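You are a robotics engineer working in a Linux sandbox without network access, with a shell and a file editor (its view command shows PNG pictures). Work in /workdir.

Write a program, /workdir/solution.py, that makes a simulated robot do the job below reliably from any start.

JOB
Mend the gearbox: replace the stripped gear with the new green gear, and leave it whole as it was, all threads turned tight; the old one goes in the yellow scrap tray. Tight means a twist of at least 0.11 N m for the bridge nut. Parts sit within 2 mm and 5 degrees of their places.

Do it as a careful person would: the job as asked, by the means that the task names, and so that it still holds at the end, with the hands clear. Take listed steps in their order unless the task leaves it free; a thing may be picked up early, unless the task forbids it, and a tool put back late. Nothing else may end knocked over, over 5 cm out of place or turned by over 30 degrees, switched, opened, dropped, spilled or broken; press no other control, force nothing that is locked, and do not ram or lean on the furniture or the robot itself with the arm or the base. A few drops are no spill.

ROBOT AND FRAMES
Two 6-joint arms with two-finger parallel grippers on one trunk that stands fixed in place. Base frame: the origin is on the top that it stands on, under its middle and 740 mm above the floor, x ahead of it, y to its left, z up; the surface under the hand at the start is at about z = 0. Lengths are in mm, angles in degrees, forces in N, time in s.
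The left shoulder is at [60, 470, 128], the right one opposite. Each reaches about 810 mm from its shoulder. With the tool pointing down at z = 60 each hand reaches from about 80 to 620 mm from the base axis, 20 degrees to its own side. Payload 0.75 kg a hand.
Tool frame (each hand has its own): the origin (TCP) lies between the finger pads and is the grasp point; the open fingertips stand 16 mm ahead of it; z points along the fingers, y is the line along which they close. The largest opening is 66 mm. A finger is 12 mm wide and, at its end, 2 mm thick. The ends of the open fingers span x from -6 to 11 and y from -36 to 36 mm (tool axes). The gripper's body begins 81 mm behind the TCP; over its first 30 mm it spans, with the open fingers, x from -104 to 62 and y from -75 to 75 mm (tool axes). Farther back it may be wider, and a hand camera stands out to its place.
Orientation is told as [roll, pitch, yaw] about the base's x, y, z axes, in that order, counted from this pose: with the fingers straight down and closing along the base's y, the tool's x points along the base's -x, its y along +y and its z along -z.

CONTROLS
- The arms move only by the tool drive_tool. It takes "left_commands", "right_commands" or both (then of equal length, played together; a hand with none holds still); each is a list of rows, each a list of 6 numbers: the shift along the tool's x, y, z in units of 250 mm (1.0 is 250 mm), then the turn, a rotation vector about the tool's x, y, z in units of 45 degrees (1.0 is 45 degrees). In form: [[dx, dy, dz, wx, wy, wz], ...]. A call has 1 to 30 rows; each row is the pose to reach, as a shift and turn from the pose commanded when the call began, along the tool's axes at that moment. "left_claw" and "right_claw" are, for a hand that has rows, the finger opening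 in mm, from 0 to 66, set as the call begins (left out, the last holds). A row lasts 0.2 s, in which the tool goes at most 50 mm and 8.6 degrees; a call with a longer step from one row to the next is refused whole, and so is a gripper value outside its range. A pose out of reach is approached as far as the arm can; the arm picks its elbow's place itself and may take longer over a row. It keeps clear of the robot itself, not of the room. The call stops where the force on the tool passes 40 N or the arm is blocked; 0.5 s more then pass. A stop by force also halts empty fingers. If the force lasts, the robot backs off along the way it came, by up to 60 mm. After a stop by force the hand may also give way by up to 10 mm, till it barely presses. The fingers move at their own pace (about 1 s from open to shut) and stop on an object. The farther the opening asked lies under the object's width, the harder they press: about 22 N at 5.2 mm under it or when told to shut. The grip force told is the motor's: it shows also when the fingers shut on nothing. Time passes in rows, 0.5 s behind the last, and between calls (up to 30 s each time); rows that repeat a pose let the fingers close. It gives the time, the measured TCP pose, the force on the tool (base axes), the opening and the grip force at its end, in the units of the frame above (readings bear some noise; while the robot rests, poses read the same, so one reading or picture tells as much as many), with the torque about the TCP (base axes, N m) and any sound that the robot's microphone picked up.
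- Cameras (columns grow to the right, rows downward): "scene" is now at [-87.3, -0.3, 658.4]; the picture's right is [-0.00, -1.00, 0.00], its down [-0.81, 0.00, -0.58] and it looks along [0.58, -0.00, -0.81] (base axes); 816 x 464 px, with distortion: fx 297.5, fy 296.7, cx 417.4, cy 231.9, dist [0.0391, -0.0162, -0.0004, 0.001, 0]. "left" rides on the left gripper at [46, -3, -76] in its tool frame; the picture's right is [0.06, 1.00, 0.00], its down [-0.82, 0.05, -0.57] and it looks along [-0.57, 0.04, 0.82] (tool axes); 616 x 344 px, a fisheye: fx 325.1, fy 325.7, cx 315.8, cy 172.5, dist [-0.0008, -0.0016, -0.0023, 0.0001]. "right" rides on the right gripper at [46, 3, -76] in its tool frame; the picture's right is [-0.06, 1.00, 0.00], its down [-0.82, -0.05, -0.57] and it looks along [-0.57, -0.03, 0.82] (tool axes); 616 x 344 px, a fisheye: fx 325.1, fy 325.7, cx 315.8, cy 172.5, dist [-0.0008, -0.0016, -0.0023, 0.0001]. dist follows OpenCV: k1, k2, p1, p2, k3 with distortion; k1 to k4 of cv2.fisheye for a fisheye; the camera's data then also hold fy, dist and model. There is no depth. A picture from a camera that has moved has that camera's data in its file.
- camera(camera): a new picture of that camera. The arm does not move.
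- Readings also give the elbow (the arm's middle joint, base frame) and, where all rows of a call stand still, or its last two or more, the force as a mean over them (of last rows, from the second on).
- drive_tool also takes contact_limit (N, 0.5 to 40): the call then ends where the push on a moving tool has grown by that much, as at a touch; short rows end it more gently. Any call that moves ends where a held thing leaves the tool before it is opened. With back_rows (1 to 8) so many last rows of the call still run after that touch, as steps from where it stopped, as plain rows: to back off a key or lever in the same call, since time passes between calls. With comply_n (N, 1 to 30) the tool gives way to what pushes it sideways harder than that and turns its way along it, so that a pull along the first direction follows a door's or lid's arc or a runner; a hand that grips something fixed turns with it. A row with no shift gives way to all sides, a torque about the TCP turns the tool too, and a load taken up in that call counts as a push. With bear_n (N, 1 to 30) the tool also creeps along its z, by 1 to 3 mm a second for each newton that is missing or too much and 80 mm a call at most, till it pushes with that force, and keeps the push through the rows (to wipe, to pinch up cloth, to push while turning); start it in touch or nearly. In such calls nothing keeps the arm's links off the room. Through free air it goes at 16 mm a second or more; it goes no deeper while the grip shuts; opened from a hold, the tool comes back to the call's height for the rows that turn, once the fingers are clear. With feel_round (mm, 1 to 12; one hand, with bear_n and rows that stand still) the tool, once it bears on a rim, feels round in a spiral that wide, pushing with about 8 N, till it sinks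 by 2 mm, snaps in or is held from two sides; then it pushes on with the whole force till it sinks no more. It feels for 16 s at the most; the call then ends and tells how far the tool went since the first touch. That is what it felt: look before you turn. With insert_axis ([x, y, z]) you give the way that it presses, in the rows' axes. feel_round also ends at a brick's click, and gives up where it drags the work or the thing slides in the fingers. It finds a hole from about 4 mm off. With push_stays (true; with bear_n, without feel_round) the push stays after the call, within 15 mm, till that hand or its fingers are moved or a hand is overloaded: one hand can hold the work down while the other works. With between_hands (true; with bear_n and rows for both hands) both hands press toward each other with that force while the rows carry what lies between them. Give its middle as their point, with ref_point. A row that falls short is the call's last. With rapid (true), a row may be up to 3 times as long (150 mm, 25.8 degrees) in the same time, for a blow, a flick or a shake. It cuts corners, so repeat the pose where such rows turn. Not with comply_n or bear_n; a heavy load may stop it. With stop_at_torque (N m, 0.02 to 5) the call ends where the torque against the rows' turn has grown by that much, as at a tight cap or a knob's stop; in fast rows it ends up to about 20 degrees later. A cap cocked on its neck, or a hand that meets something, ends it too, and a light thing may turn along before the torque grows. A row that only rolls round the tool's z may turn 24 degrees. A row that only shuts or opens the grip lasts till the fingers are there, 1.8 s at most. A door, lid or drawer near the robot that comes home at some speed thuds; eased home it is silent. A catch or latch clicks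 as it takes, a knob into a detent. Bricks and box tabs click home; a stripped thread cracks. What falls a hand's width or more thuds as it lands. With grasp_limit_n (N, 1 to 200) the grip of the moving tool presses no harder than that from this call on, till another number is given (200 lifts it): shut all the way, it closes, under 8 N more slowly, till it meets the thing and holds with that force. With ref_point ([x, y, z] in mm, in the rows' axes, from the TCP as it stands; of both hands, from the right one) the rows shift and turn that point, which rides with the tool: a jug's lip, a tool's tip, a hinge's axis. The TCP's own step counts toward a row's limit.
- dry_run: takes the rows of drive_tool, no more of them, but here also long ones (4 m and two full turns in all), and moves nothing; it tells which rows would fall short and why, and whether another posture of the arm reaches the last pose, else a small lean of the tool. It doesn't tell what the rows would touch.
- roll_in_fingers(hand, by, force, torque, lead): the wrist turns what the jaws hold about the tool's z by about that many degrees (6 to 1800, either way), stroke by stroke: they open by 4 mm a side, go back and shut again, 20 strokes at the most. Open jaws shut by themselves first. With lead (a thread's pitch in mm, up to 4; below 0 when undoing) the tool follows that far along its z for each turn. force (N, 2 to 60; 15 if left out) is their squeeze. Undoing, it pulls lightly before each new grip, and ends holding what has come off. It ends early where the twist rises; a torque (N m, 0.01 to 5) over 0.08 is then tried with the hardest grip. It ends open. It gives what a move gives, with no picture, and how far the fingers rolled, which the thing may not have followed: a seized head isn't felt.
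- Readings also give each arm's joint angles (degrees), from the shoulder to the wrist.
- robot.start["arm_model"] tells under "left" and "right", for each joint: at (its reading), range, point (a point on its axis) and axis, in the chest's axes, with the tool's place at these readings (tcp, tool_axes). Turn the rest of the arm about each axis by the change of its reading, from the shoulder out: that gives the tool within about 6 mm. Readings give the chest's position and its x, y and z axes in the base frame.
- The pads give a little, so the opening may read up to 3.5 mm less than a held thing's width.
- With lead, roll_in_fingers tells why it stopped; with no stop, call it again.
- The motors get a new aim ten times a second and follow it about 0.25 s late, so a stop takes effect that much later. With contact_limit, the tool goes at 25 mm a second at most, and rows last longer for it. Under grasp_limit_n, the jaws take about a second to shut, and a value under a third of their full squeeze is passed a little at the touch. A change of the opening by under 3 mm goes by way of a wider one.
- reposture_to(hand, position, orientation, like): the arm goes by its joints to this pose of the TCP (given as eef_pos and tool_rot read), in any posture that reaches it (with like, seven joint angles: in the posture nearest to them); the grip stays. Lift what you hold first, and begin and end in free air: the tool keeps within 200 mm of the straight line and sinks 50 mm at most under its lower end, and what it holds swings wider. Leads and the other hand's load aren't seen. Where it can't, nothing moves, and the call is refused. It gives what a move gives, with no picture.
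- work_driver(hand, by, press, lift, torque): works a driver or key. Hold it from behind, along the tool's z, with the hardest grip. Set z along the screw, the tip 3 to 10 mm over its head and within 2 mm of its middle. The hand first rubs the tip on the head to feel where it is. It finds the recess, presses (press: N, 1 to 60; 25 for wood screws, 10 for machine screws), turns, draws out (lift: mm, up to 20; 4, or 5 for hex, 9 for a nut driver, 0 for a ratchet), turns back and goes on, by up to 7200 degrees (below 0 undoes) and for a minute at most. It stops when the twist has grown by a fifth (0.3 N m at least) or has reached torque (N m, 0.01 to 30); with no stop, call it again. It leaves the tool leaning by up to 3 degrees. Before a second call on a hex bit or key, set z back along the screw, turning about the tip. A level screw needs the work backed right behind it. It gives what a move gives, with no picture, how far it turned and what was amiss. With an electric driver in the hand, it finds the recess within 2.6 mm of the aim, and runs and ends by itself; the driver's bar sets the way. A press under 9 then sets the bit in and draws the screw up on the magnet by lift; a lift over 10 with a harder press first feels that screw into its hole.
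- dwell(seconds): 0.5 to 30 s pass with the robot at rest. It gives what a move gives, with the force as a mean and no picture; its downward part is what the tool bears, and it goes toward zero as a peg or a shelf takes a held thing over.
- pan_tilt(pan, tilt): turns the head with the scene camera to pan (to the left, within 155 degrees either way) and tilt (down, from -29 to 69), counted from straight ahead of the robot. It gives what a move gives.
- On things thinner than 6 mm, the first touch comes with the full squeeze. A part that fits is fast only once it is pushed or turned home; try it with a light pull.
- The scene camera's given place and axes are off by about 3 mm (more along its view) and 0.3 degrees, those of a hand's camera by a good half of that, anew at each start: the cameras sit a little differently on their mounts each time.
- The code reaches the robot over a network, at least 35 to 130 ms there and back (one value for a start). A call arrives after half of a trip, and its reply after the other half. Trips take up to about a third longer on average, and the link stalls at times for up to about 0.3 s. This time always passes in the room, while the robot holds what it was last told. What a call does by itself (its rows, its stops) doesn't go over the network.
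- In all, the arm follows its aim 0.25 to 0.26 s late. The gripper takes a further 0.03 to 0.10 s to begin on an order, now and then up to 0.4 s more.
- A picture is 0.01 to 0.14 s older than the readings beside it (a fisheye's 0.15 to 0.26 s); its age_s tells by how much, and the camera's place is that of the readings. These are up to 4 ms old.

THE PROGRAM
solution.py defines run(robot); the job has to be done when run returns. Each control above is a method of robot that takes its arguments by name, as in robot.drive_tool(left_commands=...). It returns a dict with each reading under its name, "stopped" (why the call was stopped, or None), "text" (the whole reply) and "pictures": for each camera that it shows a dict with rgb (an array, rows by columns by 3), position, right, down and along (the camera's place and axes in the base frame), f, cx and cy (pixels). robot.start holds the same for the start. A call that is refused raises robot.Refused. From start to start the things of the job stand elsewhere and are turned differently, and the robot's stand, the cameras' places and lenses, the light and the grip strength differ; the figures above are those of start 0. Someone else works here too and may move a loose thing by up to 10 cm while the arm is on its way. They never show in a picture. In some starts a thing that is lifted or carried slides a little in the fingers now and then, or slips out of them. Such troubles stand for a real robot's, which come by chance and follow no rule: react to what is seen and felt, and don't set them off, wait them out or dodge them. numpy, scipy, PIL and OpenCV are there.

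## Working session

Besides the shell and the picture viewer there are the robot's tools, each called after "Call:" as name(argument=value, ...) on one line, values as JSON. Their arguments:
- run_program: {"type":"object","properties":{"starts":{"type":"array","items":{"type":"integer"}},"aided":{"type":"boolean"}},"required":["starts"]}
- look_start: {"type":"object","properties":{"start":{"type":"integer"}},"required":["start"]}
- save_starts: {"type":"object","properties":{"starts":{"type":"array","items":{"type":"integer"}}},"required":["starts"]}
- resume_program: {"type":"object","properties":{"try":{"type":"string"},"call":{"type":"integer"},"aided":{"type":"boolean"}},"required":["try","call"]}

Start 0 reads:
time_s: 0.0
left_eef_pos: [336.8, 107.2, 247.8]
left_tool_rot: [1.0, 0.8, -0.3]
left_ft_force: [0.0, -0.5, 0.1]
left_moment: [0.0, -0.01, -0.04]
left_grip_width: 65.9
left_finger_force: 0.0
left_joint angles: [52.7, 22.0, 0.0, 55.7, 0.1, 103.6, 52.4]
left_elbow: [161.8, 336.9, 383.9]
right_eef_pos: [314.5, -162.0, 291.9]
right_tool_rot: [-0.9, 0.8, 0.3]
right_ft_force: [0.8, 0.2, 0.6]
right_moment: [0.0, -0.01, 0.01]
right_grip_width: 65.9
right_finger_force: 0.0
right_joint angles: [50.4, 10.8, 0.0, 63.8, 0.1, 106.7, 50.1]
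right_elbow: [133.1, -381.9, 412.0]
chest position: [0.0, 0.2, 127.9]
chest axes: [[1.0, 0.0, 0.0], [0.0, 1.0, 0.0], [0.0, 0.0, 1.0]]
head pan, tilt: [-0.2, 54.4]
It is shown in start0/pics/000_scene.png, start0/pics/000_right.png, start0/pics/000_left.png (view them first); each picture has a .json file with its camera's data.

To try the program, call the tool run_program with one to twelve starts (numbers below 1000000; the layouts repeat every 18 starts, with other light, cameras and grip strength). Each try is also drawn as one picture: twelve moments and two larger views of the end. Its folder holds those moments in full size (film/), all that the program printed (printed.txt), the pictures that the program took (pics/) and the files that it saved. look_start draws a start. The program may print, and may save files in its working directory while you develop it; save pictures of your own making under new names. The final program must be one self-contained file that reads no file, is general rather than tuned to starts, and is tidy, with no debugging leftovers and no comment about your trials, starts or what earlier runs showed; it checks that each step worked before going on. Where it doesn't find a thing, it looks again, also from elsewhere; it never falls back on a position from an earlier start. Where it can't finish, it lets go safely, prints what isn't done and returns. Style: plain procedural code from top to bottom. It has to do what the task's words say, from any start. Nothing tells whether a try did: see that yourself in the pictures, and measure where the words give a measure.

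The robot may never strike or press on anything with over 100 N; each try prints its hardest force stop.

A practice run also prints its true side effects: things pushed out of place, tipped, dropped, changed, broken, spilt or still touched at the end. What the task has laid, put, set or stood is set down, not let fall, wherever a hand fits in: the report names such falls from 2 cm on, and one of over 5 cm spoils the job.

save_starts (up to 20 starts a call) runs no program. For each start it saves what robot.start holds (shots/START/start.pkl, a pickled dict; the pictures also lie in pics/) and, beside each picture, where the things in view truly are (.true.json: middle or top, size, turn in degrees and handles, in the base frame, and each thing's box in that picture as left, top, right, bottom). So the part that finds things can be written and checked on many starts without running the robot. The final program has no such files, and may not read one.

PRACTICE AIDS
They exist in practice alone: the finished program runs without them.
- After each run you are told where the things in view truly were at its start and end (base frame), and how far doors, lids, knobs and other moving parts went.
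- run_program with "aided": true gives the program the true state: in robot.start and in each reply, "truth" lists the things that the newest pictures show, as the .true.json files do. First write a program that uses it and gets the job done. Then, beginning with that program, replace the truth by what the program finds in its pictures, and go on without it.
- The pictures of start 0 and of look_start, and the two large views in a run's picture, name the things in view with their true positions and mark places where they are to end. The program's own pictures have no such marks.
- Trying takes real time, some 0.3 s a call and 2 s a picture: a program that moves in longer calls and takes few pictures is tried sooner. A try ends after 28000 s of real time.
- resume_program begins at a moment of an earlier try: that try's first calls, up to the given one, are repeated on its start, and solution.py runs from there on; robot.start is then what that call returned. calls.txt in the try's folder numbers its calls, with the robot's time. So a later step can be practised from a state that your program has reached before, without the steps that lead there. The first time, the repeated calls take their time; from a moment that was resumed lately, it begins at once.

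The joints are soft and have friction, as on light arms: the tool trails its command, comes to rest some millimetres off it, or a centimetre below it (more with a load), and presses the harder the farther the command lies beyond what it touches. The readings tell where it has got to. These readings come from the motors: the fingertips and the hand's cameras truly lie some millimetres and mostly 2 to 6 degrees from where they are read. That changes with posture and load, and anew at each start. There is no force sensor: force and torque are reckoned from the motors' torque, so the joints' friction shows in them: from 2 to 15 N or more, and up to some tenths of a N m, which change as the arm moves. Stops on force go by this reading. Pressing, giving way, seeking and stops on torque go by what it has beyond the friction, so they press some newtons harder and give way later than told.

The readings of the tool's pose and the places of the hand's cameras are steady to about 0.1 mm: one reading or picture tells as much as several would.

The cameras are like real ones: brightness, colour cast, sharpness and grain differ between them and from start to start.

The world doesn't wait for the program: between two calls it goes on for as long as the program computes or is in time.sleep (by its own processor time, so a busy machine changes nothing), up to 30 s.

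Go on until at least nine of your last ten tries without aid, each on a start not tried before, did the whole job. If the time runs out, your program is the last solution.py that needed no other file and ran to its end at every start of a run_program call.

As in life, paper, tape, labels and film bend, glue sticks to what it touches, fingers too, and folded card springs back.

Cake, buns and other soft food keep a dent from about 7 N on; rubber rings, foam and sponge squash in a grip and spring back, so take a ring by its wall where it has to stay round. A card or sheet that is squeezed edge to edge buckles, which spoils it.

```bash
cd /workdir; ls -laR . | head -50; cat start0/pics/*.json; nproc; free -g; python3 -c "import cv2, numpy, scipy; print(cv2.__version__, numpy.__version__, scipy.__version__)"
```

```text
.:
total 16
drwxr-xr-x  4 agent agent 4096 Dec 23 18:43 .
drwxr-xr-x 22 root  root  4096 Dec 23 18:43 ..
drwxr-xr-x  2 agent agent 4096 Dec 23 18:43 pics
drwxr-xr-x  3 agent agent 4096 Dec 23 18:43 start0

./pics:
total 8
drwxr-xr-x 2 agent agent 4096 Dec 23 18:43 .
drwxr-xr-x 4 agent agent 4096 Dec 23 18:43 ..

./start0:
total 12
drwxr-xr-x 3 agent agent 4096 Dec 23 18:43 .
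drwxr-xr-x 4 agent agent 4096 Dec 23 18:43 ..
drwxr-xr-x 2 agent agent 4096 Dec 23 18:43 pics

./start0/pics:
total 1148
drwxr-xr-x 2 agent agent   4096 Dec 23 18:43 .
drwxr-xr-x 3 agent agent   4096 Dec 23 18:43 ..
-rw-r--r-- 1 agent agent    272 Jan  1  1970 000_left.json
-rw-r--r-- 1 agent agent 298311 Jan  1  1970 000_left.png
-rw-r--r-- 1 agent agent    274 Jan  1  1970 000_right.json
-rw-r--r-- 1 agent agent 268569 Jan  1  1970 000_right.png
-rw-r--r-- 1 agent agent    270 Jan  1  1970 000_scene.json
-rw-r--r-- 1 agent agent 583991 Jan  1  1970 000_scene.png
{"position": [291.8, 103.5, 324.4], "right": [-0.0562, 0.9982, 0.0192], "down": [0.8252, 0.0356, 0.5637], "along": [0.562, 0.0476, -0.8257], "f": 325.1, "cx": 315.8, "cy": 172.5, "fy": 325.7, "dist": [-0.0008, -0.0016, -0.0023, 0.0001], "model": "fisheye", "age_s": 0.235}{"position": [268.8, -158.7, 368.5], "right": [0.0535, 0.9984, -0.0159], "down": [0.825, -0.0352, 0.5641], "along": [0.5626, -0.0432, -0.8256], "f": 325.1, "cx": 315.8, "cy": 172.5, "fy": 325.7, "dist": [-0.0008, -0.0016, -0.0023, 0.0001], "model": "fisheye", "age_s": 0.17}{"position": [-87.3, -0.3, 658.4], "right": [-0.0039, -1.0, 0.0], "down": [-0.8127, 0.0032, -0.5827], "along": [0.5827, -0.0023, -0.8127], "f": 297.5, "cx": 417.4, "cy": 231.9, "fy": 296.7, "dist": [0.0391, -0.0162, -0.0004, 0.001, 0], "model": "radial", "age_s": 0.038}2
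               total        used        free      shared  buff/cache   available
Mem:               3           0           3           0           0           3
Swap:              0           0           0
4.12.0 2.3.5 1.16.1
```

View /workdir/start0/pics/000_scene.png

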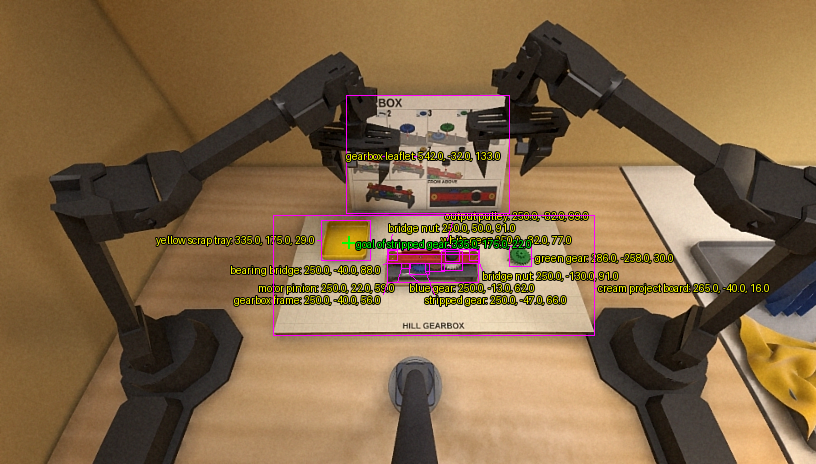

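View /workdir/start0/pics/000_right.png

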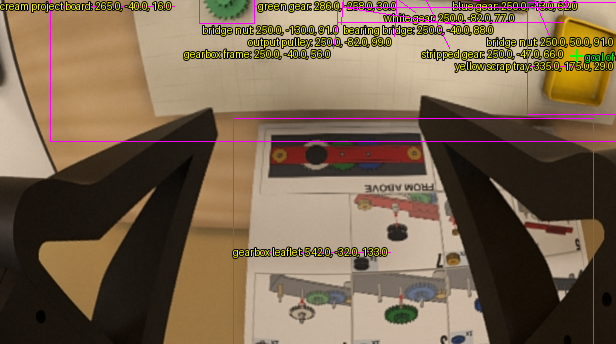

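View /workdir/start0/pics/000_left.png

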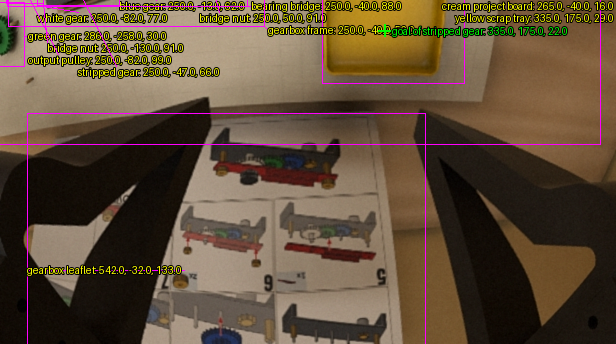

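Call:
save_starts(starts=[0,1,2,3,4,5,6,7,8,9,10,11,12,13,14,15,16,17])

```text
shots/0: start.pkl, pics/000_scene.true.json, pics/000_right.true.json, pics/000_left.true.json
shots/1: start.pkl, pics/000_scene.true.json, pics/000_right.true.json, pics/000_left.true.json
shots/2: start.pkl, pics/000_scene.true.json, pics/000_right.true.json, pics/000_left.true.json
shots/3: start.pkl, pics/000_scene.true.json, pics/000_right.true.json, pics/000_left.true.json
shots/4: start.pkl, pics/000_scene.true.json, pics/000_right.true.json, pics/000_left.true.json
shots/5: start.pkl, pics/000_scene.true.json, pics/000_right.true.json, pics/000_left.true.json
shots/6: start.pkl, pics/000_scene.true.json, pics/000_right.true.json, pics/000_left.true.json
shots/7: start.pkl, pics/000_scene.true.json, pics/000_right.true.json, pics/000_left.true.json
shots/8: start.pkl, pics/000_scene.true.json, pics/000_right.true.json, pics/000_left.true.json
shots/9: start.pkl, pics/000_scene.true.json, pics/000_right.true.json, pics/000_left.true.json
shots/10: start.pkl, pics/000_scene.true.json, pics/000_right.true.json, pics/000_left.true.json
shots/11: start.pkl, pics/000_scene.true.json, pics/000_right.true.json, pics/000_left.true.json
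shots/12: start.pkl, pics/000_scene.true.json, pics/000_right.true.json, pics/000_left.true.json
shots/13: start.pkl, pics/000_scene.true.json, pics/000_right.true.json, pics/000_left.true.json
shots/14: start.pkl, pics/000_scene.true.json, pics/000_right.true.json, pics/000_left.true.json
shots/15: start.pkl, pics/000_scene.true.json, pics/000_right.true.json, pics/000_left.true.json
shots/16: start.pkl, pics/000_scene.true.json, pics/000_right.true.json, pics/000_left.true.json
shots/17: start.pkl, pics/000_scene.true.json, pics/000_right.true.json, pics/000_left.true.json
```

```bash
cd /workdir; ls -la shots/0 shots/0/pics; cat shots/0/pics/000_scene.true.json; echo; python3 -c "
import pickle
d=pickle.load(open('shots/0/start.pkl','rb'))
for k,v in d.items():
    if k=='pictures':
        for c,p in v.items():
            print(c,{a:(b if a!='rgb' else b.shape) for a,b in p.items()})
    else: print(k,':',v)
"
```

```text
shots/0:
total 2368
drwxr-xr-x  3 agent agent    4096 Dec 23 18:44 .
drwxr-xr-x 20 agent agent    4096 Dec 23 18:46 ..
drwxr-xr-x  2 agent agent    4096 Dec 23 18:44 pics
-rw-r--r--  1 agent agent 2412280 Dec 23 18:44 start.pkl

shots/0/pics:
total 1168
drwxr-xr-x 2 agent agent   4096 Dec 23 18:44 .
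drwxr-xr-x 3 agent agent   4096 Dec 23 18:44 ..
-rw-r--r-- 1 agent agent    272 Jan  1  1970 000_left.json
-rw-r--r-- 1 agent agent 294653 Jan  1  1970 000_left.png
-rw-r--r-- 1 agent agent   2311 Jan  1  1970 000_left.true.json
-rw-r--r-- 1 agent agent    274 Jan  1  1970 000_right.json
-rw-r--r-- 1 agent agent 261249 Jan  1  1970 000_right.png
-rw-r--r-- 1 agent agent   2322 Jan  1  1970 000_right.true.json
-rw-r--r-- 1 agent agent    270 Jan  1  1970 000_scene.json
-rw-r--r-- 1 agent agent 602753 Jan  1  1970 000_scene.png
-rw-r--r-- 1 agent agent   2359 Jan  1  1970 000_scene.true.json
{"time_s": 0.0, "things": [{"name": "blue gear", "centre": [250.0, -13.0, 62.0], "size": [51.0, 51.0, 16.0], "yaw": -90.0, "tilt": 0, "foot_top_z": [54.0, 70.0], "box": [409, 263, 429, 274]}, {"name": "green gear", "centre": [286.0, -258.0, 30.0], "size": [51.0, 51.0, 24.0], "yaw": 105.0, "tilt": 0, "foot_top_z": [18.0, 42.0], "box": [509, 246, 531, 266]}, {"name": "white gear", "centre": [250.0, -82.0, 77.0], "size": [51.0, 51.0, 46.0], "yaw": -90.0, "tilt": 0, "foot_top_z": [54.0, 100.0], "box": [441, 251, 462, 270]}, {"name": "bearing bridge", "centre": [250.0, -40.0, 88.0], "size": [204.0, 26.0, 14.0], "yaw": -90.0, "tilt": 0, "foot_top_z": [81.0, 95.0], "box": [387, 249, 479, 263]}, {"name": "bridge nut", "centre": [250.0, 50.0, 91.0], "size": [20.0, 20.0, 12.0], "yaw": -90.0, "tilt": 0, "foot_top_z": [85.0, 97.0], "box": [388, 250, 397, 260]}, {"name": "bridge nut", "centre": [250.0, -130.0, 91.0], "size": [20.0, 20.0, 12.0], "yaw": -90.0, "tilt": 0, "foot_top_z": [85.0, 97.0], "box": [469, 250, 478, 260]}, {"name": "output pulley", "centre": [250.0, -82.0, 99.0], "size": [30.0, 30.0, 13.0], "yaw": -90.0, "tilt": 0, "foot_top_z": [92.0, 105.0], "box": [445, 246, 459, 261]}, {"name":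 "stripped gear", "centre": [250.0, -47.0, 66.0], "size": [51.0, 51.0, 24.0], "yaw": -90.0, "tilt": 0, "foot_top_z": [54.0, 78.0], "box": [425, 263, 444, 271]}, {"name": "yellow scrap tray", "top": [335.0, 175.0, 22.0], "size": [102.0, 102.0], "yaw": -90.0}, {"name": "motor pinion", "centre": [250.0, 22.0, 59.0], "moves": "turns", "axis": [0.0, 0.0, 1.0], "pivot": [250.0, 22.0, 59.0], "now": 0.0, "shut_open": [0.0, 360.0], "box": [401, 263, 410, 268]}, {"name": "yellow scrap tray", "centre": [335.0, 175.0, 29.0], "size": [110.0, 110.0, 22.0], "yaw": -90.0, "tilt": 0, "foot_top_z": [18.0, 40.0], "box": [321, 220, 370, 260]}, {"name": "gearbox frame", "centre": [250.0, -40.0, 56.0], "size": [206.0, 64.0, 76.0], "yaw": -90.0, "tilt": 0, "foot_top_z": [18.0, 95.0], "box": [387, 254, 478, 282]}, {"name": "cream project board", "centre": [265.0, -40.0, 16.0], "size": [680.0, 320.0, 32.0], "yaw": -90.0, "tilt": 0, "foot_top_z": [0.0, 32.0], "box": [273, 215, 594, 335]}, {"name": "gearbox leaflet", "centre": [542.0, -32.0, 133.0], "size": [420.0, 193.0, 265.0], "yaw": -89.0, "tilt": 0, "foot_top_z": [0.0, 265.0], "box": [346, 95, 509, 213]}]}
stopped : None
text : time_s: 0.0
left_eef_pos: [336.8, 107.2, 247.8]
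left_tool_rot: [1.0, 0.8, -0.3]
left_ft_force: [0.0, -0.5, 0.1]
left_moment: [0.0, -0.01, -0.04]
left_grip_width: 65.9
left_finger_force: 0.0
left_joint angles: [52.7, 22.0, 0.0, 55.7, 0.1, 103.6, 52.4]
left_elbow: [161.8, 336.9, 383.9]
right_eef_pos: [314.5, -162.0, 291.9]
right_tool_rot: [-0.9, 0.8, 0.3]
right_ft_force: [0.8, 0.2, 0.6]
right_moment: [0.0, -0.01, 0.01]
right_grip_width: 65.9
right_finger_force: 0.0
right_joint angles: [50.4, 10.8, 0.0, 63.8, 0.1, 106.7, 50.1]
right_elbow: [133.1, -381.9, 412.0]
chest position: [0.0, 0.2, 127.9]
chest axes: [[1.0, 0.0, 0.0], [0.0, 1.0, 0.0], [0.0, 0.0, 1.0]]
head pan, tilt: [-0.2, 54.4]
time_s : 0.0
left_eef_pos : [336.8, 107.2, 247.8]
left_tool_rot : [1.0, 0.8, -0.3]
left_ft_force : [0.0, -0.5, 0.1]
left_moment : [0.0, -0.01, -0.04]
left_grip_width : 65.9
left_finger_force : 0.0
left_joint angles : [52.7, 22.0, 0.0, 55.7, 0.1, 103.6, 52.4]
left_elbow : [161.8, 336.9, 383.9]
right_eef_pos : [314.5, -162.0, 291.9]
right_tool_rot : [-0.9, 0.8, 0.3]
right_ft_force : [0.8, 0.2, 0.6]
right_moment : [0.0, -0.01, 0.01]
right_grip_width : 65.9
right_finger_force : 0.0
right_joint angles : [50.4, 10.8, 0.0, 63.8, 0.1, 106.7, 50.1]
right_elbow : [133.1, -381.9, 412.0]
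chest position : [0.0, 0.2, 127.9]
chest axes : [[1.0, 0.0, 0.0], [0.0, 1.0, 0.0], [0.0, 0.0, 1.0]]
head pan, tilt : [-0.2, 54.4]
scene {'position': array([-8.730e+01, -3.000e-01,  6.584e+02]), 'right': array([-0.0039, -1.    ,  0.    ]), 'down': array([-0.8127,  0.0032, -0.5827]), 'along': array([ 0.5827, -0.0023, -0.8127]), 'f': 297.5, 'cx': 417.4, 'cy': 231.9, 'fy': 296.7, 'dist': array([ 0.0391, -0.0162, -0.0004,  0.001 ,  0.    ]), 'model': 'radial', 'age_s': 0.038, 'rgb': (464, 816, 3)}
right {'position': array([ 268.8, -158.7,  368.5]), 'right': array([ 0.0535,  0.9984, -0.0159]), 'down': array([ 0.825 , -0.0352,  0.5641]), 'along': array([ 0.5626, -0.0432, -0.8256]), 'f': 325.1, 'cx': 315.8, 'cy': 172.5, 'fy': 325.7, 'dist': array([-0.0008, -0.0016, -0.0023,  0.0001]), 'model': 'fisheye', 'age_s': 0.17, 'rgb': (344, 616, 3)}
left {'position': array([291.8, 103.5, 324.4]), 'right': array([-0.0562,  0.9982,  0.0192]), 'down': array([0.8252, 0.0356, 0.5637]), 'along': array([ 0.562 ,  0.0476, -0.8257]), 'f': 325.1, 'cx': 315.8, 'cy': 172.5, 'fy': 325.7, 'dist': array([-0.0008, -0.0016, -0.0023,  0.0001]), 'model': 'fisheye', 'age_s': 0.235, 'rgb': (344, 616, 3)}
arm_model : {'left': {'at': [52.66, 22.04, 0.0, 55.68, 0.06, 103.63, 52.37], 'range': [[-175.0, 175.0], [-104.0, 70.0], [0.0, 0.0], [2.0, 178.0], [-175.0, 175.0], [-105.0, 126.0], [-175.0, 175.0]], 'point': [[60.0, 470.0, -48.0], [60.0, 470.0, 0.0], [60.0, 470.0, 0.0], [161.7, 336.6, 255.8], [280.3, 181.2, 298.3], [339.5, 103.5, 319.6], [338.0, 105.4, 214.9]], 'axis': [[0.0, 0.0, -1.0], [0.7951, 0.6065, 0.0], [0.0, 0.0, 0.0], [0.7951, 0.6065, 0.0], [-0.5926, 0.7769, -0.2128], [0.7952, 0.6063, -0.001], [0.015, -0.0181, 0.9997]], 'slides': [False, False, False, False, False, False, False], 'tcp': [336.6, 107.1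, 119.9], 'tool_axes': [[-0.9999, 0.0044, 0.0143], [0.0047, 0.9998, 0.018], [-0.0142, 0.0181, -0.9997]]}, 'right': {'at': [50.4, 10.78, 0.0, 63.76, 0.08, 106.7, 50.07], 'range': [[-175.0, 175.0], [-104.0, 70.0], [0.0, 0.0], [2.0, 178.0], [-175.0, 175.0], [-105.0, 126.0], [-175.0, 175.0]], 'point': [[60.0, -470.0, -48.0], [60.0, -470.0, 0.0], [60.0, -470.0, 0.0], [133.1, -381.7, 283.6], [255.9, -233.1, 336.9], [317.3, -158.9, 363.6], [315.8, -160.5, 258.8]], 'axis': [[0.0, 0.0, 1.0], [-0.7706, 0.6374, 0.0], [0.0, 0.0, 0.0], [-0.7706, 0.6374, 0.0], [0.6143, 0.7427, 0.2665], [-0.7708, 0.6371, 0.0013], [-0.0148, -0.0158, -0.9998]], 'slides': [False, False, False, False, False, False, False], 'tcp': [314.5, -162.0, 163.9], 'tool_axes': [[-0.9999, -0.0054, 0.014], [-0.0056, 0.9999, -0.0158], [-0.014, -0.0158, -0.9998]]}}
```

```bash
cd /workdir; python3 -c "
import json,pickle
for s in range(18):
    t=json.load(open(f'shots/{s}/pics/000_scene.true.json'))
    d=pickle.load(open(f'shots/{s}/start.pkl','rb'))
    print('---',s, d['left_eef_pos'], d['right_eef_pos'], d['head pan, tilt'], d['pictures']['scene']['position'], d['chest position'])
    for x in t['things']:
        if 'size' in x and 'centre' in x: print('  ',x['name'],x['centre'],x['size'],x['yaw'])
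" | head -150
python3 -c "
from PIL import Image
ims=[Image.open(f'/workdir/shots/{s}/pics/000_scene.png').crop((230,80,630,350)) for s in range(18)]
W=Image.new('RGB',(400*4,270*5))
for i,m in enumerate(ims): W.paste(m,(400*(i%4),270*(i//4)))
W.save('/workdir/pics/all.png')
"
```

```text
--- 0 [336.8, 107.2, 247.8] [314.5, -162.0, 291.9] [-0.2, 54.4] [-8.730e+01 -3.000e-01  6.584e+02] [0.0, 0.2, 127.9]
   blue gear [250.0, -13.0, 62.0] [51.0, 51.0, 16.0] -90.0
   green gear [286.0, -258.0, 30.0] [51.0, 51.0, 24.0] 105.0
   white gear [250.0, -82.0, 77.0] [51.0, 51.0, 46.0] -90.0
   bearing bridge [250.0, -40.0, 88.0] [204.0, 26.0, 14.0] -90.0
   bridge nut [250.0, 50.0, 91.0] [20.0, 20.0, 12.0] -90.0
   bridge nut [250.0, -130.0, 91.0] [20.0, 20.0, 12.0] -90.0
   output pulley [250.0, -82.0, 99.0] [30.0, 30.0, 13.0] -90.0
   stripped gear [250.0, -47.0, 66.0] [51.0, 51.0, 24.0] -90.0
   yellow scrap tray [335.0, 175.0, 29.0] [110.0, 110.0, 22.0] -90.0
   gearbox frame [250.0, -40.0, 56.0] [206.0, 64.0, 76.0] -90.0
   cream project board [265.0, -40.0, 16.0] [680.0, 320.0, 32.0] -90.0
   gearbox leaflet [542.0, -32.0, 133.0] [420.0, 193.0, 265.0] -89.0
--- 1 [335.7, 109.3, 248.5] [322.1, -142.9, 248.3] [-0.4, 51.3] [-8.430e+01 -6.000e-01  6.624e+02] [0.0, -0.0, 128.1]
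   blue gear [350.0, -13.0, 62.0] [51.0, 51.0, 16.0] -90.0
   green gear [336.0, -252.0, 30.0] [51.0, 51.0, 24.0] -56.0
   white gear [350.0, -81.0, 77.0] [51.0, 51.0, 46.0] -90.0
   bearing bridge [350.0, -40.0, 88.0] [204.0, 26.0, 14.0] -90.0
   bridge nut [350.0, 50.0, 91.0] [20.0, 20.0, 12.0] -90.0
   bridge nut [350.0, -130.0, 91.0] [20.0, 20.0, 12.0] -90.0
   output pulley [350.0, -81.0, 99.0] [30.0, 30.0, 13.0] -90.0
   stripped gear [350.0, -47.0, 66.0] [51.0, 51.0, 24.0] -90.0
   gearbox frame [350.0, -40.0, 56.0] [206.0, 64.0, 76.0] -90.0
   yellow scrap tray [435.0, 175.0, 29.0] [110.0, 110.0, 22.0] -90.0
   cream project board [365.0, -40.0, 16.0] [680.0, 320.0, 32.0] -90.0
   gearbox leaflet [635.0, -40.0, 133.0] [420.0, 193.0, 265.0] -90.0
--- 2 [322.4, 146.2, 282.0] [327.3, -131.6, 279.4] [-2.0, 48.5] [-81.7  -2.7 666.2] [0.0, 0.0, 128.0]
   blue gear [350.0, -13.0, 62.0] [51.0, 51.0, 16.0] -90.0
   green gear [374.0, -196.0, 30.0] [51.0, 51.0, 24.0] -151.0
   white gear [350.0, -81.0, 77.0] [51.0, 51.0, 46.0] -90.0
   bearing bridge [350.0, -40.0, 88.0] [204.0, 26.0, 14.0] -90.0
   bridge nut [350.0, 50.0, 91.0] [20.0, 20.0, 12.0] -90.0
   bridge nut [350.0, -130.0, 91.0] [20.0, 20.0, 12.0] -90.0
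   output pulley [350.0, -81.0, 99.0] [30.0, 30.0, 13.0] -90.0
   stripped gear [350.0, -47.0, 66.0] [51.0, 51.0, 24.0] -90.0
   gearbox frame [350.0, -40.0, 56.0] [206.0, 64.0, 76.0] -90.0
   yellow scrap tray [435.0, 175.0, 29.0] [110.0, 110.0, 22.0] -90.0
   cream project board [365.0, -40.0, 16.0] [680.0, 320.0, 32.0] -90.0
   gearbox leaflet [641.0, -52.0, 133.0] [420.0, 193.0, 265.0] -90.0
--- 3 [346.1, 70.0, 247.0] [336.7, -248.4, 250.2] [5.5, 55.0] [-88.2   6.9 657.6] [-0.0, -0.1, 127.9]
   blue gear [300.0, -63.0, 62.0] [51.0, 51.0, 16.0] -90.0
   green gear [230.0, -338.0, 30.0] [51.0, 51.0, 24.0] 14.0
   white gear [300.0, -132.0, 77.0] [51.0, 51.0, 46.0] -90.0
   bearing bridge [300.0, -90.0, 88.0] [204.0, 26.0, 14.0] -90.0
   bridge nut [300.0, 0.0, 91.0] [20.0, 20.0, 12.0] -90.0
   bridge nut [300.0, -180.0, 91.0] [20.0, 20.0, 12.0] -90.0
   output pulley [300.0, -132.0, 99.0] [30.0, 30.0, 13.0] -90.0
   stripped gear [300.0, -97.0, 66.0] [51.0, 51.0, 24.0] -90.0
   yellow scrap tray [385.0, 125.0, 29.0] [110.0, 110.0, 22.0] -90.0
   gearbox frame [300.0, -90.0, 56.0] [206.0, 64.0, 76.0] -90.0
   cream project board [315.0, -90.0, 16.0] [680.0, 320.0, 32.0] -90.0
   gearbox leaflet [585.0, -90.0, 133.0] [420.0, 193.0, 265.0] -90.0
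--- 4 [336.9, 106.2, 248.1] [307.9, -172.9, 249.1] [-4.2, 52.3] [-85.3  -5.5 661.2] [-0.0, -0.0, 128.1]
   blue gear [350.0, -13.0, 62.0] [51.0, 51.0, 16.0] -90.0
   green gear [299.0, -324.0, 30.0] [51.0, 51.0, 24.0] -90.0
   white gear [350.0, -82.0, 77.0] [51.0, 51.0, 46.0] -90.0
   bearing bridge [350.0, -40.0, 88.0] [204.0, 26.0, 14.0] -90.0
   bridge nut [350.0, 50.0, 91.0] [20.0, 20.0, 12.0] -90.0
   bridge nut [350.0, -130.0, 91.0] [20.0, 20.0, 12.0] -90.0
   output pulley [350.0, -82.0, 99.0] [30.0, 30.0, 13.0] -90.0
   stripped gear [350.0, -47.0, 66.0] [51.0, 51.0, 24.0] -90.0
   gearbox frame [350.0, -40.0, 56.0] [206.0, 64.0, 76.0] -90.0
   yellow scrap tray [435.0, 175.0, 29.0] [110.0, 110.0, 22.0] -90.0
   cream project board [365.0, -40.0, 16.0] [680.0, 320.0, 32.0] -90.0
   gearbox leaflet [635.0, -40.0, 133.0] [420.0, 193.0, 265.0] -90.0
--- 5 [325.8, 136.5, 248.8] [326.2, -134.7, 248.8] [-3.4, 57.9] [-91.1  -4.1 654.1] [0.1, -0.1, 128.0]
   blue gear [250.0, -13.0, 62.0] [51.0, 51.0, 16.0] -90.0
   green gear [304.0, -261.0, 30.0] [51.0, 51.0, 24.0] 135.0
   white gear [250.0, -82.0, 77.0] [51.0, 51.0, 46.0] -90.0
   bearing bridge [250.0, -40.0, 88.0] [204.0, 26.0, 14.0] -90.0
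   bridge nut [250.0, 50.0, 91.0] [20.0, 20.0, 12.0] -90.0
   bridge nut [250.0, -130.0, 91.0] [20.0, 20.0, 12.0] -90.0
   output pulley [250.0, -82.0, 99.0] [30.0, 30.0, 13.0] -90.0
   stripped gear [250.0, -47.0, 66.0] [51.0, 51.0, 24.0] -90.0
   yellow scrap tray [335.0, 175.0, 29.0] [110.0, 110.0, 22.0] -90.0
   gearbox frame [250.0, -40.0, 56.0] [206.0, 64.0, 76.0] -90.0
   cream project board [265.0, -40.0, 16.0] [680.0, 320.0, 32.0] -90.0
   gearbox leaflet [542.0, -57.0, 133.0] [420.0, 193.0, 265.0] -91.0
--- 6 [316.8, 155.3, 249.1] [329.6, -123.7, 247.9] [14.1, 54.3] [-89.4  17.7 658.5] [-0.1, 0.1, 128.2]
   blue gear [350.0, -13.0, 62.0] [51.0, 51.0, 16.0] -90.0
   green gear [249.0, -15.0, 30.0] [51.0, 51.0, 24.0] 3.0
   white gear [350.0, -82.0, 77.0] [51.0, 51.0, 46.0] -90.0
   bearing bridge [350.0, -40.0, 88.0] [204.0, 26.0, 14.0] -90.0
   bridge nut [350.0, 50.0, 91.0] [20.0, 20.0, 12.0] -90.0
   bridge nut [350.0, -130.0, 91.0] [20.0, 20.0, 12.0] -90.0
   output pulley [350.0, -82.0, 99.0] [30.0, 30.0, 13.0] -90.0
   stripped gear [350.0, -47.0, 66.0] [51.0, 51.0, 24.0] -90.0
   gearbox frame [350.0, -40.0, 56.0] [206.0, 64.0, 76.0] -90.0
   yellow scrap tray [435.0, 175.0, 29.0] [110.0, 110.0, 22.0] -90.0
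   cream project board [365.0, -40.0, 16.0] [680.0, 320.0, 32.0] -90.0
   gearbox leaflet [640.0, -50.0, 133.0] [420.0, 193.0, 265.0] -90.0
--- 7 [310.2, 170.4, 249.5] [332.6, -116.7, 247.9] [0.2, 52.4] [-8.530e+01  2.000e-01  6.609e+02] [-0.0, -0.0, 128.1]
   blue gear [350.0, 37.0, 62.0] [51.0, 51.0, 16.0] -90.0
   green gear [386.0, -231.0, 30.0] [51.0, 51.0, 24.0] -22.0
   white gear [350.0, -31.0, 77.0] [51.0, 51.0, 46.0] -90.0
   bearing bridge [350.0, 10.0, 88.0] [204.0, 26.0, 14.0] -90.0
   bridge nut [350.0, 100.0, 91.0] [20.0, 20.0, 12.0] -90.0
   bridge nut [350.0, -80.0, 91.0] [20.0, 20.0, 12.0] -90.0
   output pulley [350.0, -31.0, 99.0] [30.0, 30.0, 13.0] -90.0
   stripped gear [350.0, 3.0, 66.0] [51.0, 51.0, 24.0] -90.0
   gearbox frame [350.0, 10.0, 56.0] [206.0, 64.0, 76.0] -90.0
   yellow scrap tray [435.0, 225.0, 29.0] [110.0, 110.0, 22.0] -90.0
   cream project board [365.0, 10.0, 16.0] [680.0, 320.0, 32.0] -90.0
   gearbox leaflet [635.0, 10.0, 133.0] [420.0, 193.0, 265.0] -90.0
--- 8 [337.4, 247.1, 249.6] [331.0, -120.0, 248.2] [18.1, 68.8] [-106.9   17.4  642.2] [0.2, 0.0, 128.2]
   blue gear [300.0, 37.0, 62.0] [51.0, 51.0, 16.0] -90.0
   green gear [162.0, -185.0, 30.0] [51.0, 51.0, 24.0] -125.0
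   white gear [300.0, -31.0, 77.0] [51.0, 51.0, 46.0] -90.0
   bearing bridge [300.0, 10.0, 88.0] [204.0, 26.0, 14.0] -90.0
   bridge nut [300.0, 100.0, 91.0] [20.0, 20.0, 12.0] -90.0
   bridge nut [300.0, -80.0, 91.0] [20.0, 20.0, 12.0] -90.0
   output pulley [300.0, -31.0, 99.0] [30.0, 30.0, 13.0] -90.0
   stripped gear [300.0, 3.0, 66.0] [51.0, 51.0, 24.0] -90.0
   yellow scrap tray [297.0, 191.0, 29.0] [110.0, 110.0, 22.0] 78.0
   gearbox frame [300.0, 10.0, 56.0] [206.0, 64.0, 76.0] -90.0
   cream project board [315.0, 10.0, 16.0] [680.0, 320.0, 32.0] -90.0
   gearbox leaflet [585.0, 10.0, 133.0] [420.0, 193.0, 265.0] -90.0
--- 9 [275.7, 86.4, 294.7] [323.7, -138.1, 249.0] [11.6, 61.2] [-96.1  13.  650.2] [0.1, 0.0, 128.0]
   blue gear [350.0, -13.0, 62.0] [51.0, 51.0, 16.0] -90.0
   green gear [392.0, -199.0, 30.0] [51.0, 51.0, 24.0] -172.0
   white gear [350.0, -81.0, 77.0] [51.0, 51.0, 46.0] -90.0
   bearing bridge [350.0, -40.0, 88.0] [204.0, 26.0, 14.0] -90.0
   bridge nut [350.0, 50.0, 91.0] [20.0, 20.0, 12.0] -90.0
   bridge nut [350.0, -130.0, 91.0] [20.0, 20.0, 12.0] -90.0
   output pulley [350.0, -81.0, 99.0] [30.0, 30.0, 13.0] -90.0
   stripped gear [350.0, -47.0, 66.0] [51.0, 51.0, 24.0] -90.0
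   gearbox frame [350.0, -40.0, 56.0] [206.0, 64.0, 76.0] -90.0
   cream project board [365.0, -40.0, 16.0] [680.0, 320.0, 32.0] -90.0
   yellow scrap tray [435.0, 175.0, 29.0] [110.0, 110.0, 22.0] -90.0
   gearbox leaflet [644.0, -21.0, 133.0] [420.0, 193.0, 265.0] -90.0
--- 10 [316.7, 156.2, 248.8] [333.5, -113.9, 247.9] [-7.0, 39.7] [-75.5 -10.4 678.7] [0.0, 0.1, 128.0]
   blue gear [350.0, -13.0, 62.0] [51.0, 51.0, 16.0] -90.0
   green gear [333.0, -321.0, 30.0] [51.0, 51.0, 24.0] 171.0
   white gear [350.0, -81.0, 77.0] [51.0, 51.0, 46.0] -90.0
   bearing bridge [350.0, -40.0, 88.0] [204.0, 26.0, 14.0] -90.0
   bridge nut [350.0, 50.0, 91.0] [20.0, 20.0, 12.0] -90.0
   bridge nut [350.0, -130.0, 91.0] [20.0, 20.0, 12.0] -90.0
   output pulley [350.0, -81.0, 99.0] [30.0, 30.0, 13.0] -90.0
   stripped gear [350.0, -47.0, 66.0] [51.0, 51.0, 24.0] -90.0
   gearbox frame [350.0, -40.0, 56.0] [206.0, 64.0, 76.0] -90.0
   cream project board [365.0, -40.0, 16.0] [680.0, 320.0, 32.0] -90.0
   yellow scrap tray [435.0, 175.0, 29.0] [110.0, 110.0, 22.0] -90.0
   gearbox leaflet [635.0, -40.0, 133.0] [420.0, 193.0, 265.0] -90.0
--- 11 [285.8, 40.4, 247.4] [298.1, -191.3, 288.5] [-5.3, 46.2] [-80.   -7.5 669.3] [-0.1, 0.1, 128.0]
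   blue gear [300.0, -63.0, 62.0] [51.0, 51.0, 16.0] -90.0
   green gear [359.0, -295.0, 30.0] [51.0, 51.0, 24.0] 25.0
   white gear [300.0, -131.0, 77.0] [51.0, 51.0, 46.0] -90.0
   bearing bridge [300.0, -90.0, 88.0] [204.0, 26.0, 14.0] -90.0
   bridge nut [300.0, 0.0, 91.0] [20.0, 20.0, 12.0] -90.0
   bridge nut [300.0, -180.0, 91.0] [20.0, 20.0, 12.0] -90.0
```

View /workdir/pics/all.png

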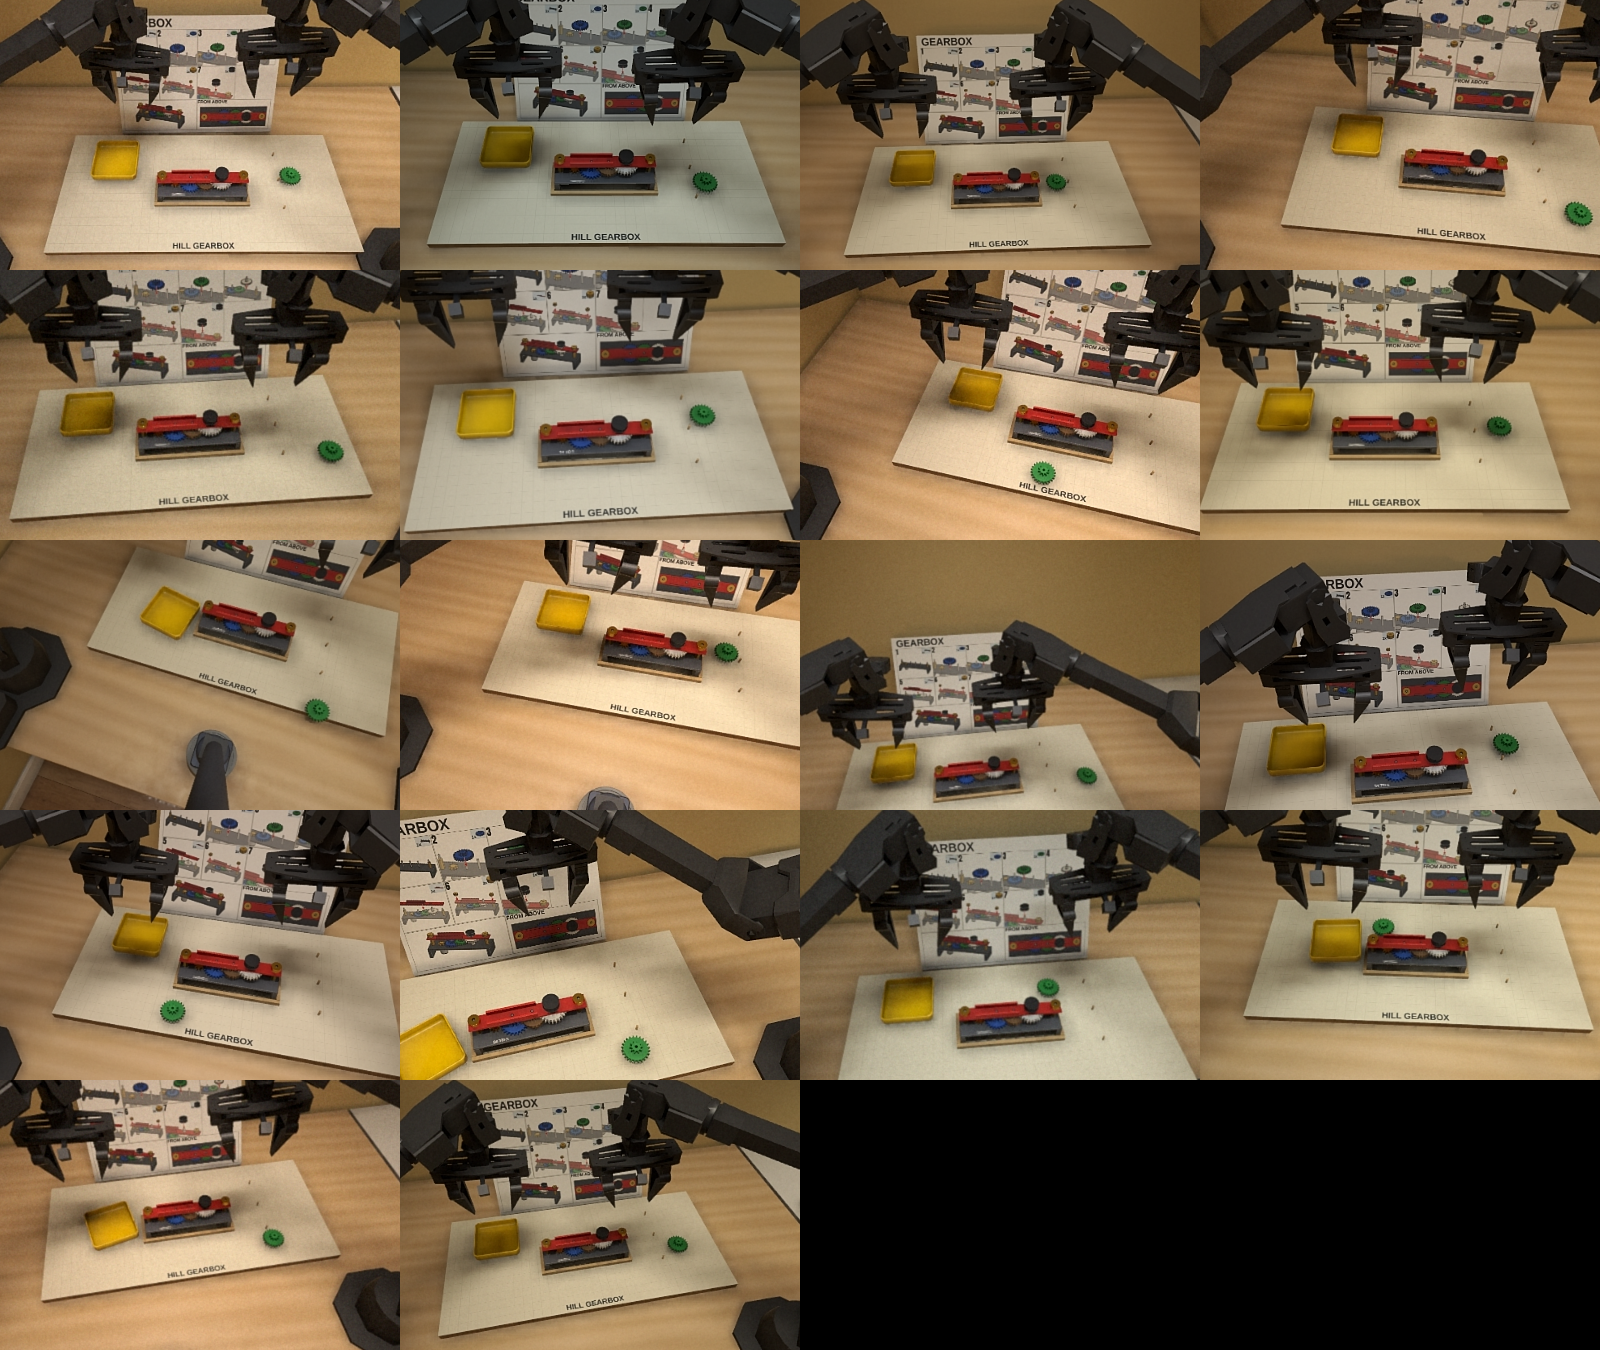

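```bash
cd /workdir; python3 -c "
import json,pickle
for s in range(18):
    t=json.load(open(f'shots/{s}/pics/000_scene.true.json'))
    d=pickle.load(open(f'shots/{s}/start.pkl','rb'))
    o={x['name']:(x['centre'][:2],x['yaw']) for x in t['things'] if 'size' in x and 'centre' in x}
    print(s, 'frame',o.get('gearbox frame'),'green',o.get('green gear'),'tray',o.get('yellow scrap tray'),'leaf',o.get('gearbox leaflet'), set(o)-{'blue gear','green gear','white gear','bearing bridge','bridge nut','output pulley','stripped gear','yellow scrap tray','gearbox frame','cream project board','gearbox leaflet'}, d['pictures']['scene']['f'], d['pictures']['right']['f'])
"
python3 -c "
from PIL import Image
a=Image.open('/workdir/shots/13/pics/000_scene.png').crop((230,80,630,380)).resize((1600,1200),Image.LANCZOS)
a.save('/workdir/pics/a.png')
"
```

```text
0 frame ([250.0, -40.0], -90.0) green ([286.0, -258.0], 105.0) tray ([335.0, 175.0], -90.0) leaf ([542.0, -32.0], -89.0) set() 297.5 325.1
1 frame ([350.0, -40.0], -90.0) green ([336.0, -252.0], -56.0) tray ([435.0, 175.0], -90.0) leaf ([635.0, -40.0], -90.0) set() 357.1 325.1
2 frame ([350.0, -40.0], -90.0) green ([374.0, -196.0], -151.0) tray ([435.0, 175.0], -90.0) leaf ([641.0, -52.0], -90.0) set() 303.6 325.1
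3 frame ([300.0, -90.0], -90.0) green ([230.0, -338.0], 14.0) tray ([385.0, 125.0], -90.0) leaf ([585.0, -90.0], -90.0) set() 335.8 325.1
4 frame ([350.0, -40.0], -90.0) green ([299.0, -324.0], -90.0) tray ([435.0, 175.0], -90.0) leaf ([635.0, -40.0], -90.0) set() 366.2 325.1
5 frame ([250.0, -40.0], -90.0) green ([304.0, -261.0], 135.0) tray ([335.0, 175.0], -90.0) leaf ([542.0, -57.0], -91.0) set() 367.0 325.1
6 frame ([350.0, -40.0], -90.0) green ([249.0, -15.0], 3.0) tray ([435.0, 175.0], -90.0) leaf ([640.0, -50.0], -90.0) set() 342.1 325.1
7 frame ([350.0, 10.0], -90.0) green ([386.0, -231.0], -22.0) tray ([435.0, 225.0], -90.0) leaf ([635.0, 10.0], -90.0) set() 370.6 325.1
8 frame ([300.0, 10.0], -90.0) green ([162.0, -185.0], -125.0) tray ([297.0, 191.0], 78.0) leaf ([585.0, 10.0], -90.0) set() 302.2 325.1
9 frame ([350.0, -40.0], -90.0) green ([392.0, -199.0], -172.0) tray ([435.0, 175.0], -90.0) leaf ([644.0, -21.0], -90.0) set() 342.7 325.1
10 frame ([350.0, -40.0], -90.0) green ([333.0, -321.0], 171.0) tray ([435.0, 175.0], -90.0) leaf ([635.0, -40.0], -90.0) set() 291.5 325.1
11 frame ([300.0, -90.0], -90.0) green ([359.0, -295.0], 25.0) tray ([385.0, 125.0], -90.0) leaf ([585.0, -90.0], -90.0) set() 381.4 325.1
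12 frame ([350.0, 10.0], -90.0) green ([250.0, 108.0], -26.0) tray ([435.0, 225.0], -90.0) leaf ([635.0, 10.0], -90.0) set() 359.2 325.1
13 frame ([250.0, 10.0], -90.0) green ([162.0, -163.0], -29.0) tray ([244.0, 198.0], -158.0) leaf ([537.0, 26.0], -89.0) set() 373.3 325.1
14 frame ([300.0, -90.0], -90.0) green ([390.0, -192.0], -91.0) tray ([385.0, 125.0], -90.0) leaf ([588.0, -107.0], -90.0) set() 348.0 325.1
15 frame ([350.0, -40.0], -90.0) green ([436.0, 34.0], -169.0) tray ([393.0, 137.0], -86.0) leaf ([640.0, -53.0], -89.0) set() 350.7 325.1
16 frame ([350.0, -90.0], -90.0) green ([268.0, -284.0], -64.0) tray ([370.0, 94.0], -77.0) leaf ([640.0, -73.0], -90.0) set() 312.1 325.1
17 frame ([350.0, -90.0], -90.0) green ([333.0, -327.0], -94.0) tray ([435.0, 125.0], -90.0) leaf ([635.0, -90.0], -90.0) set() 306.1 325.1
```

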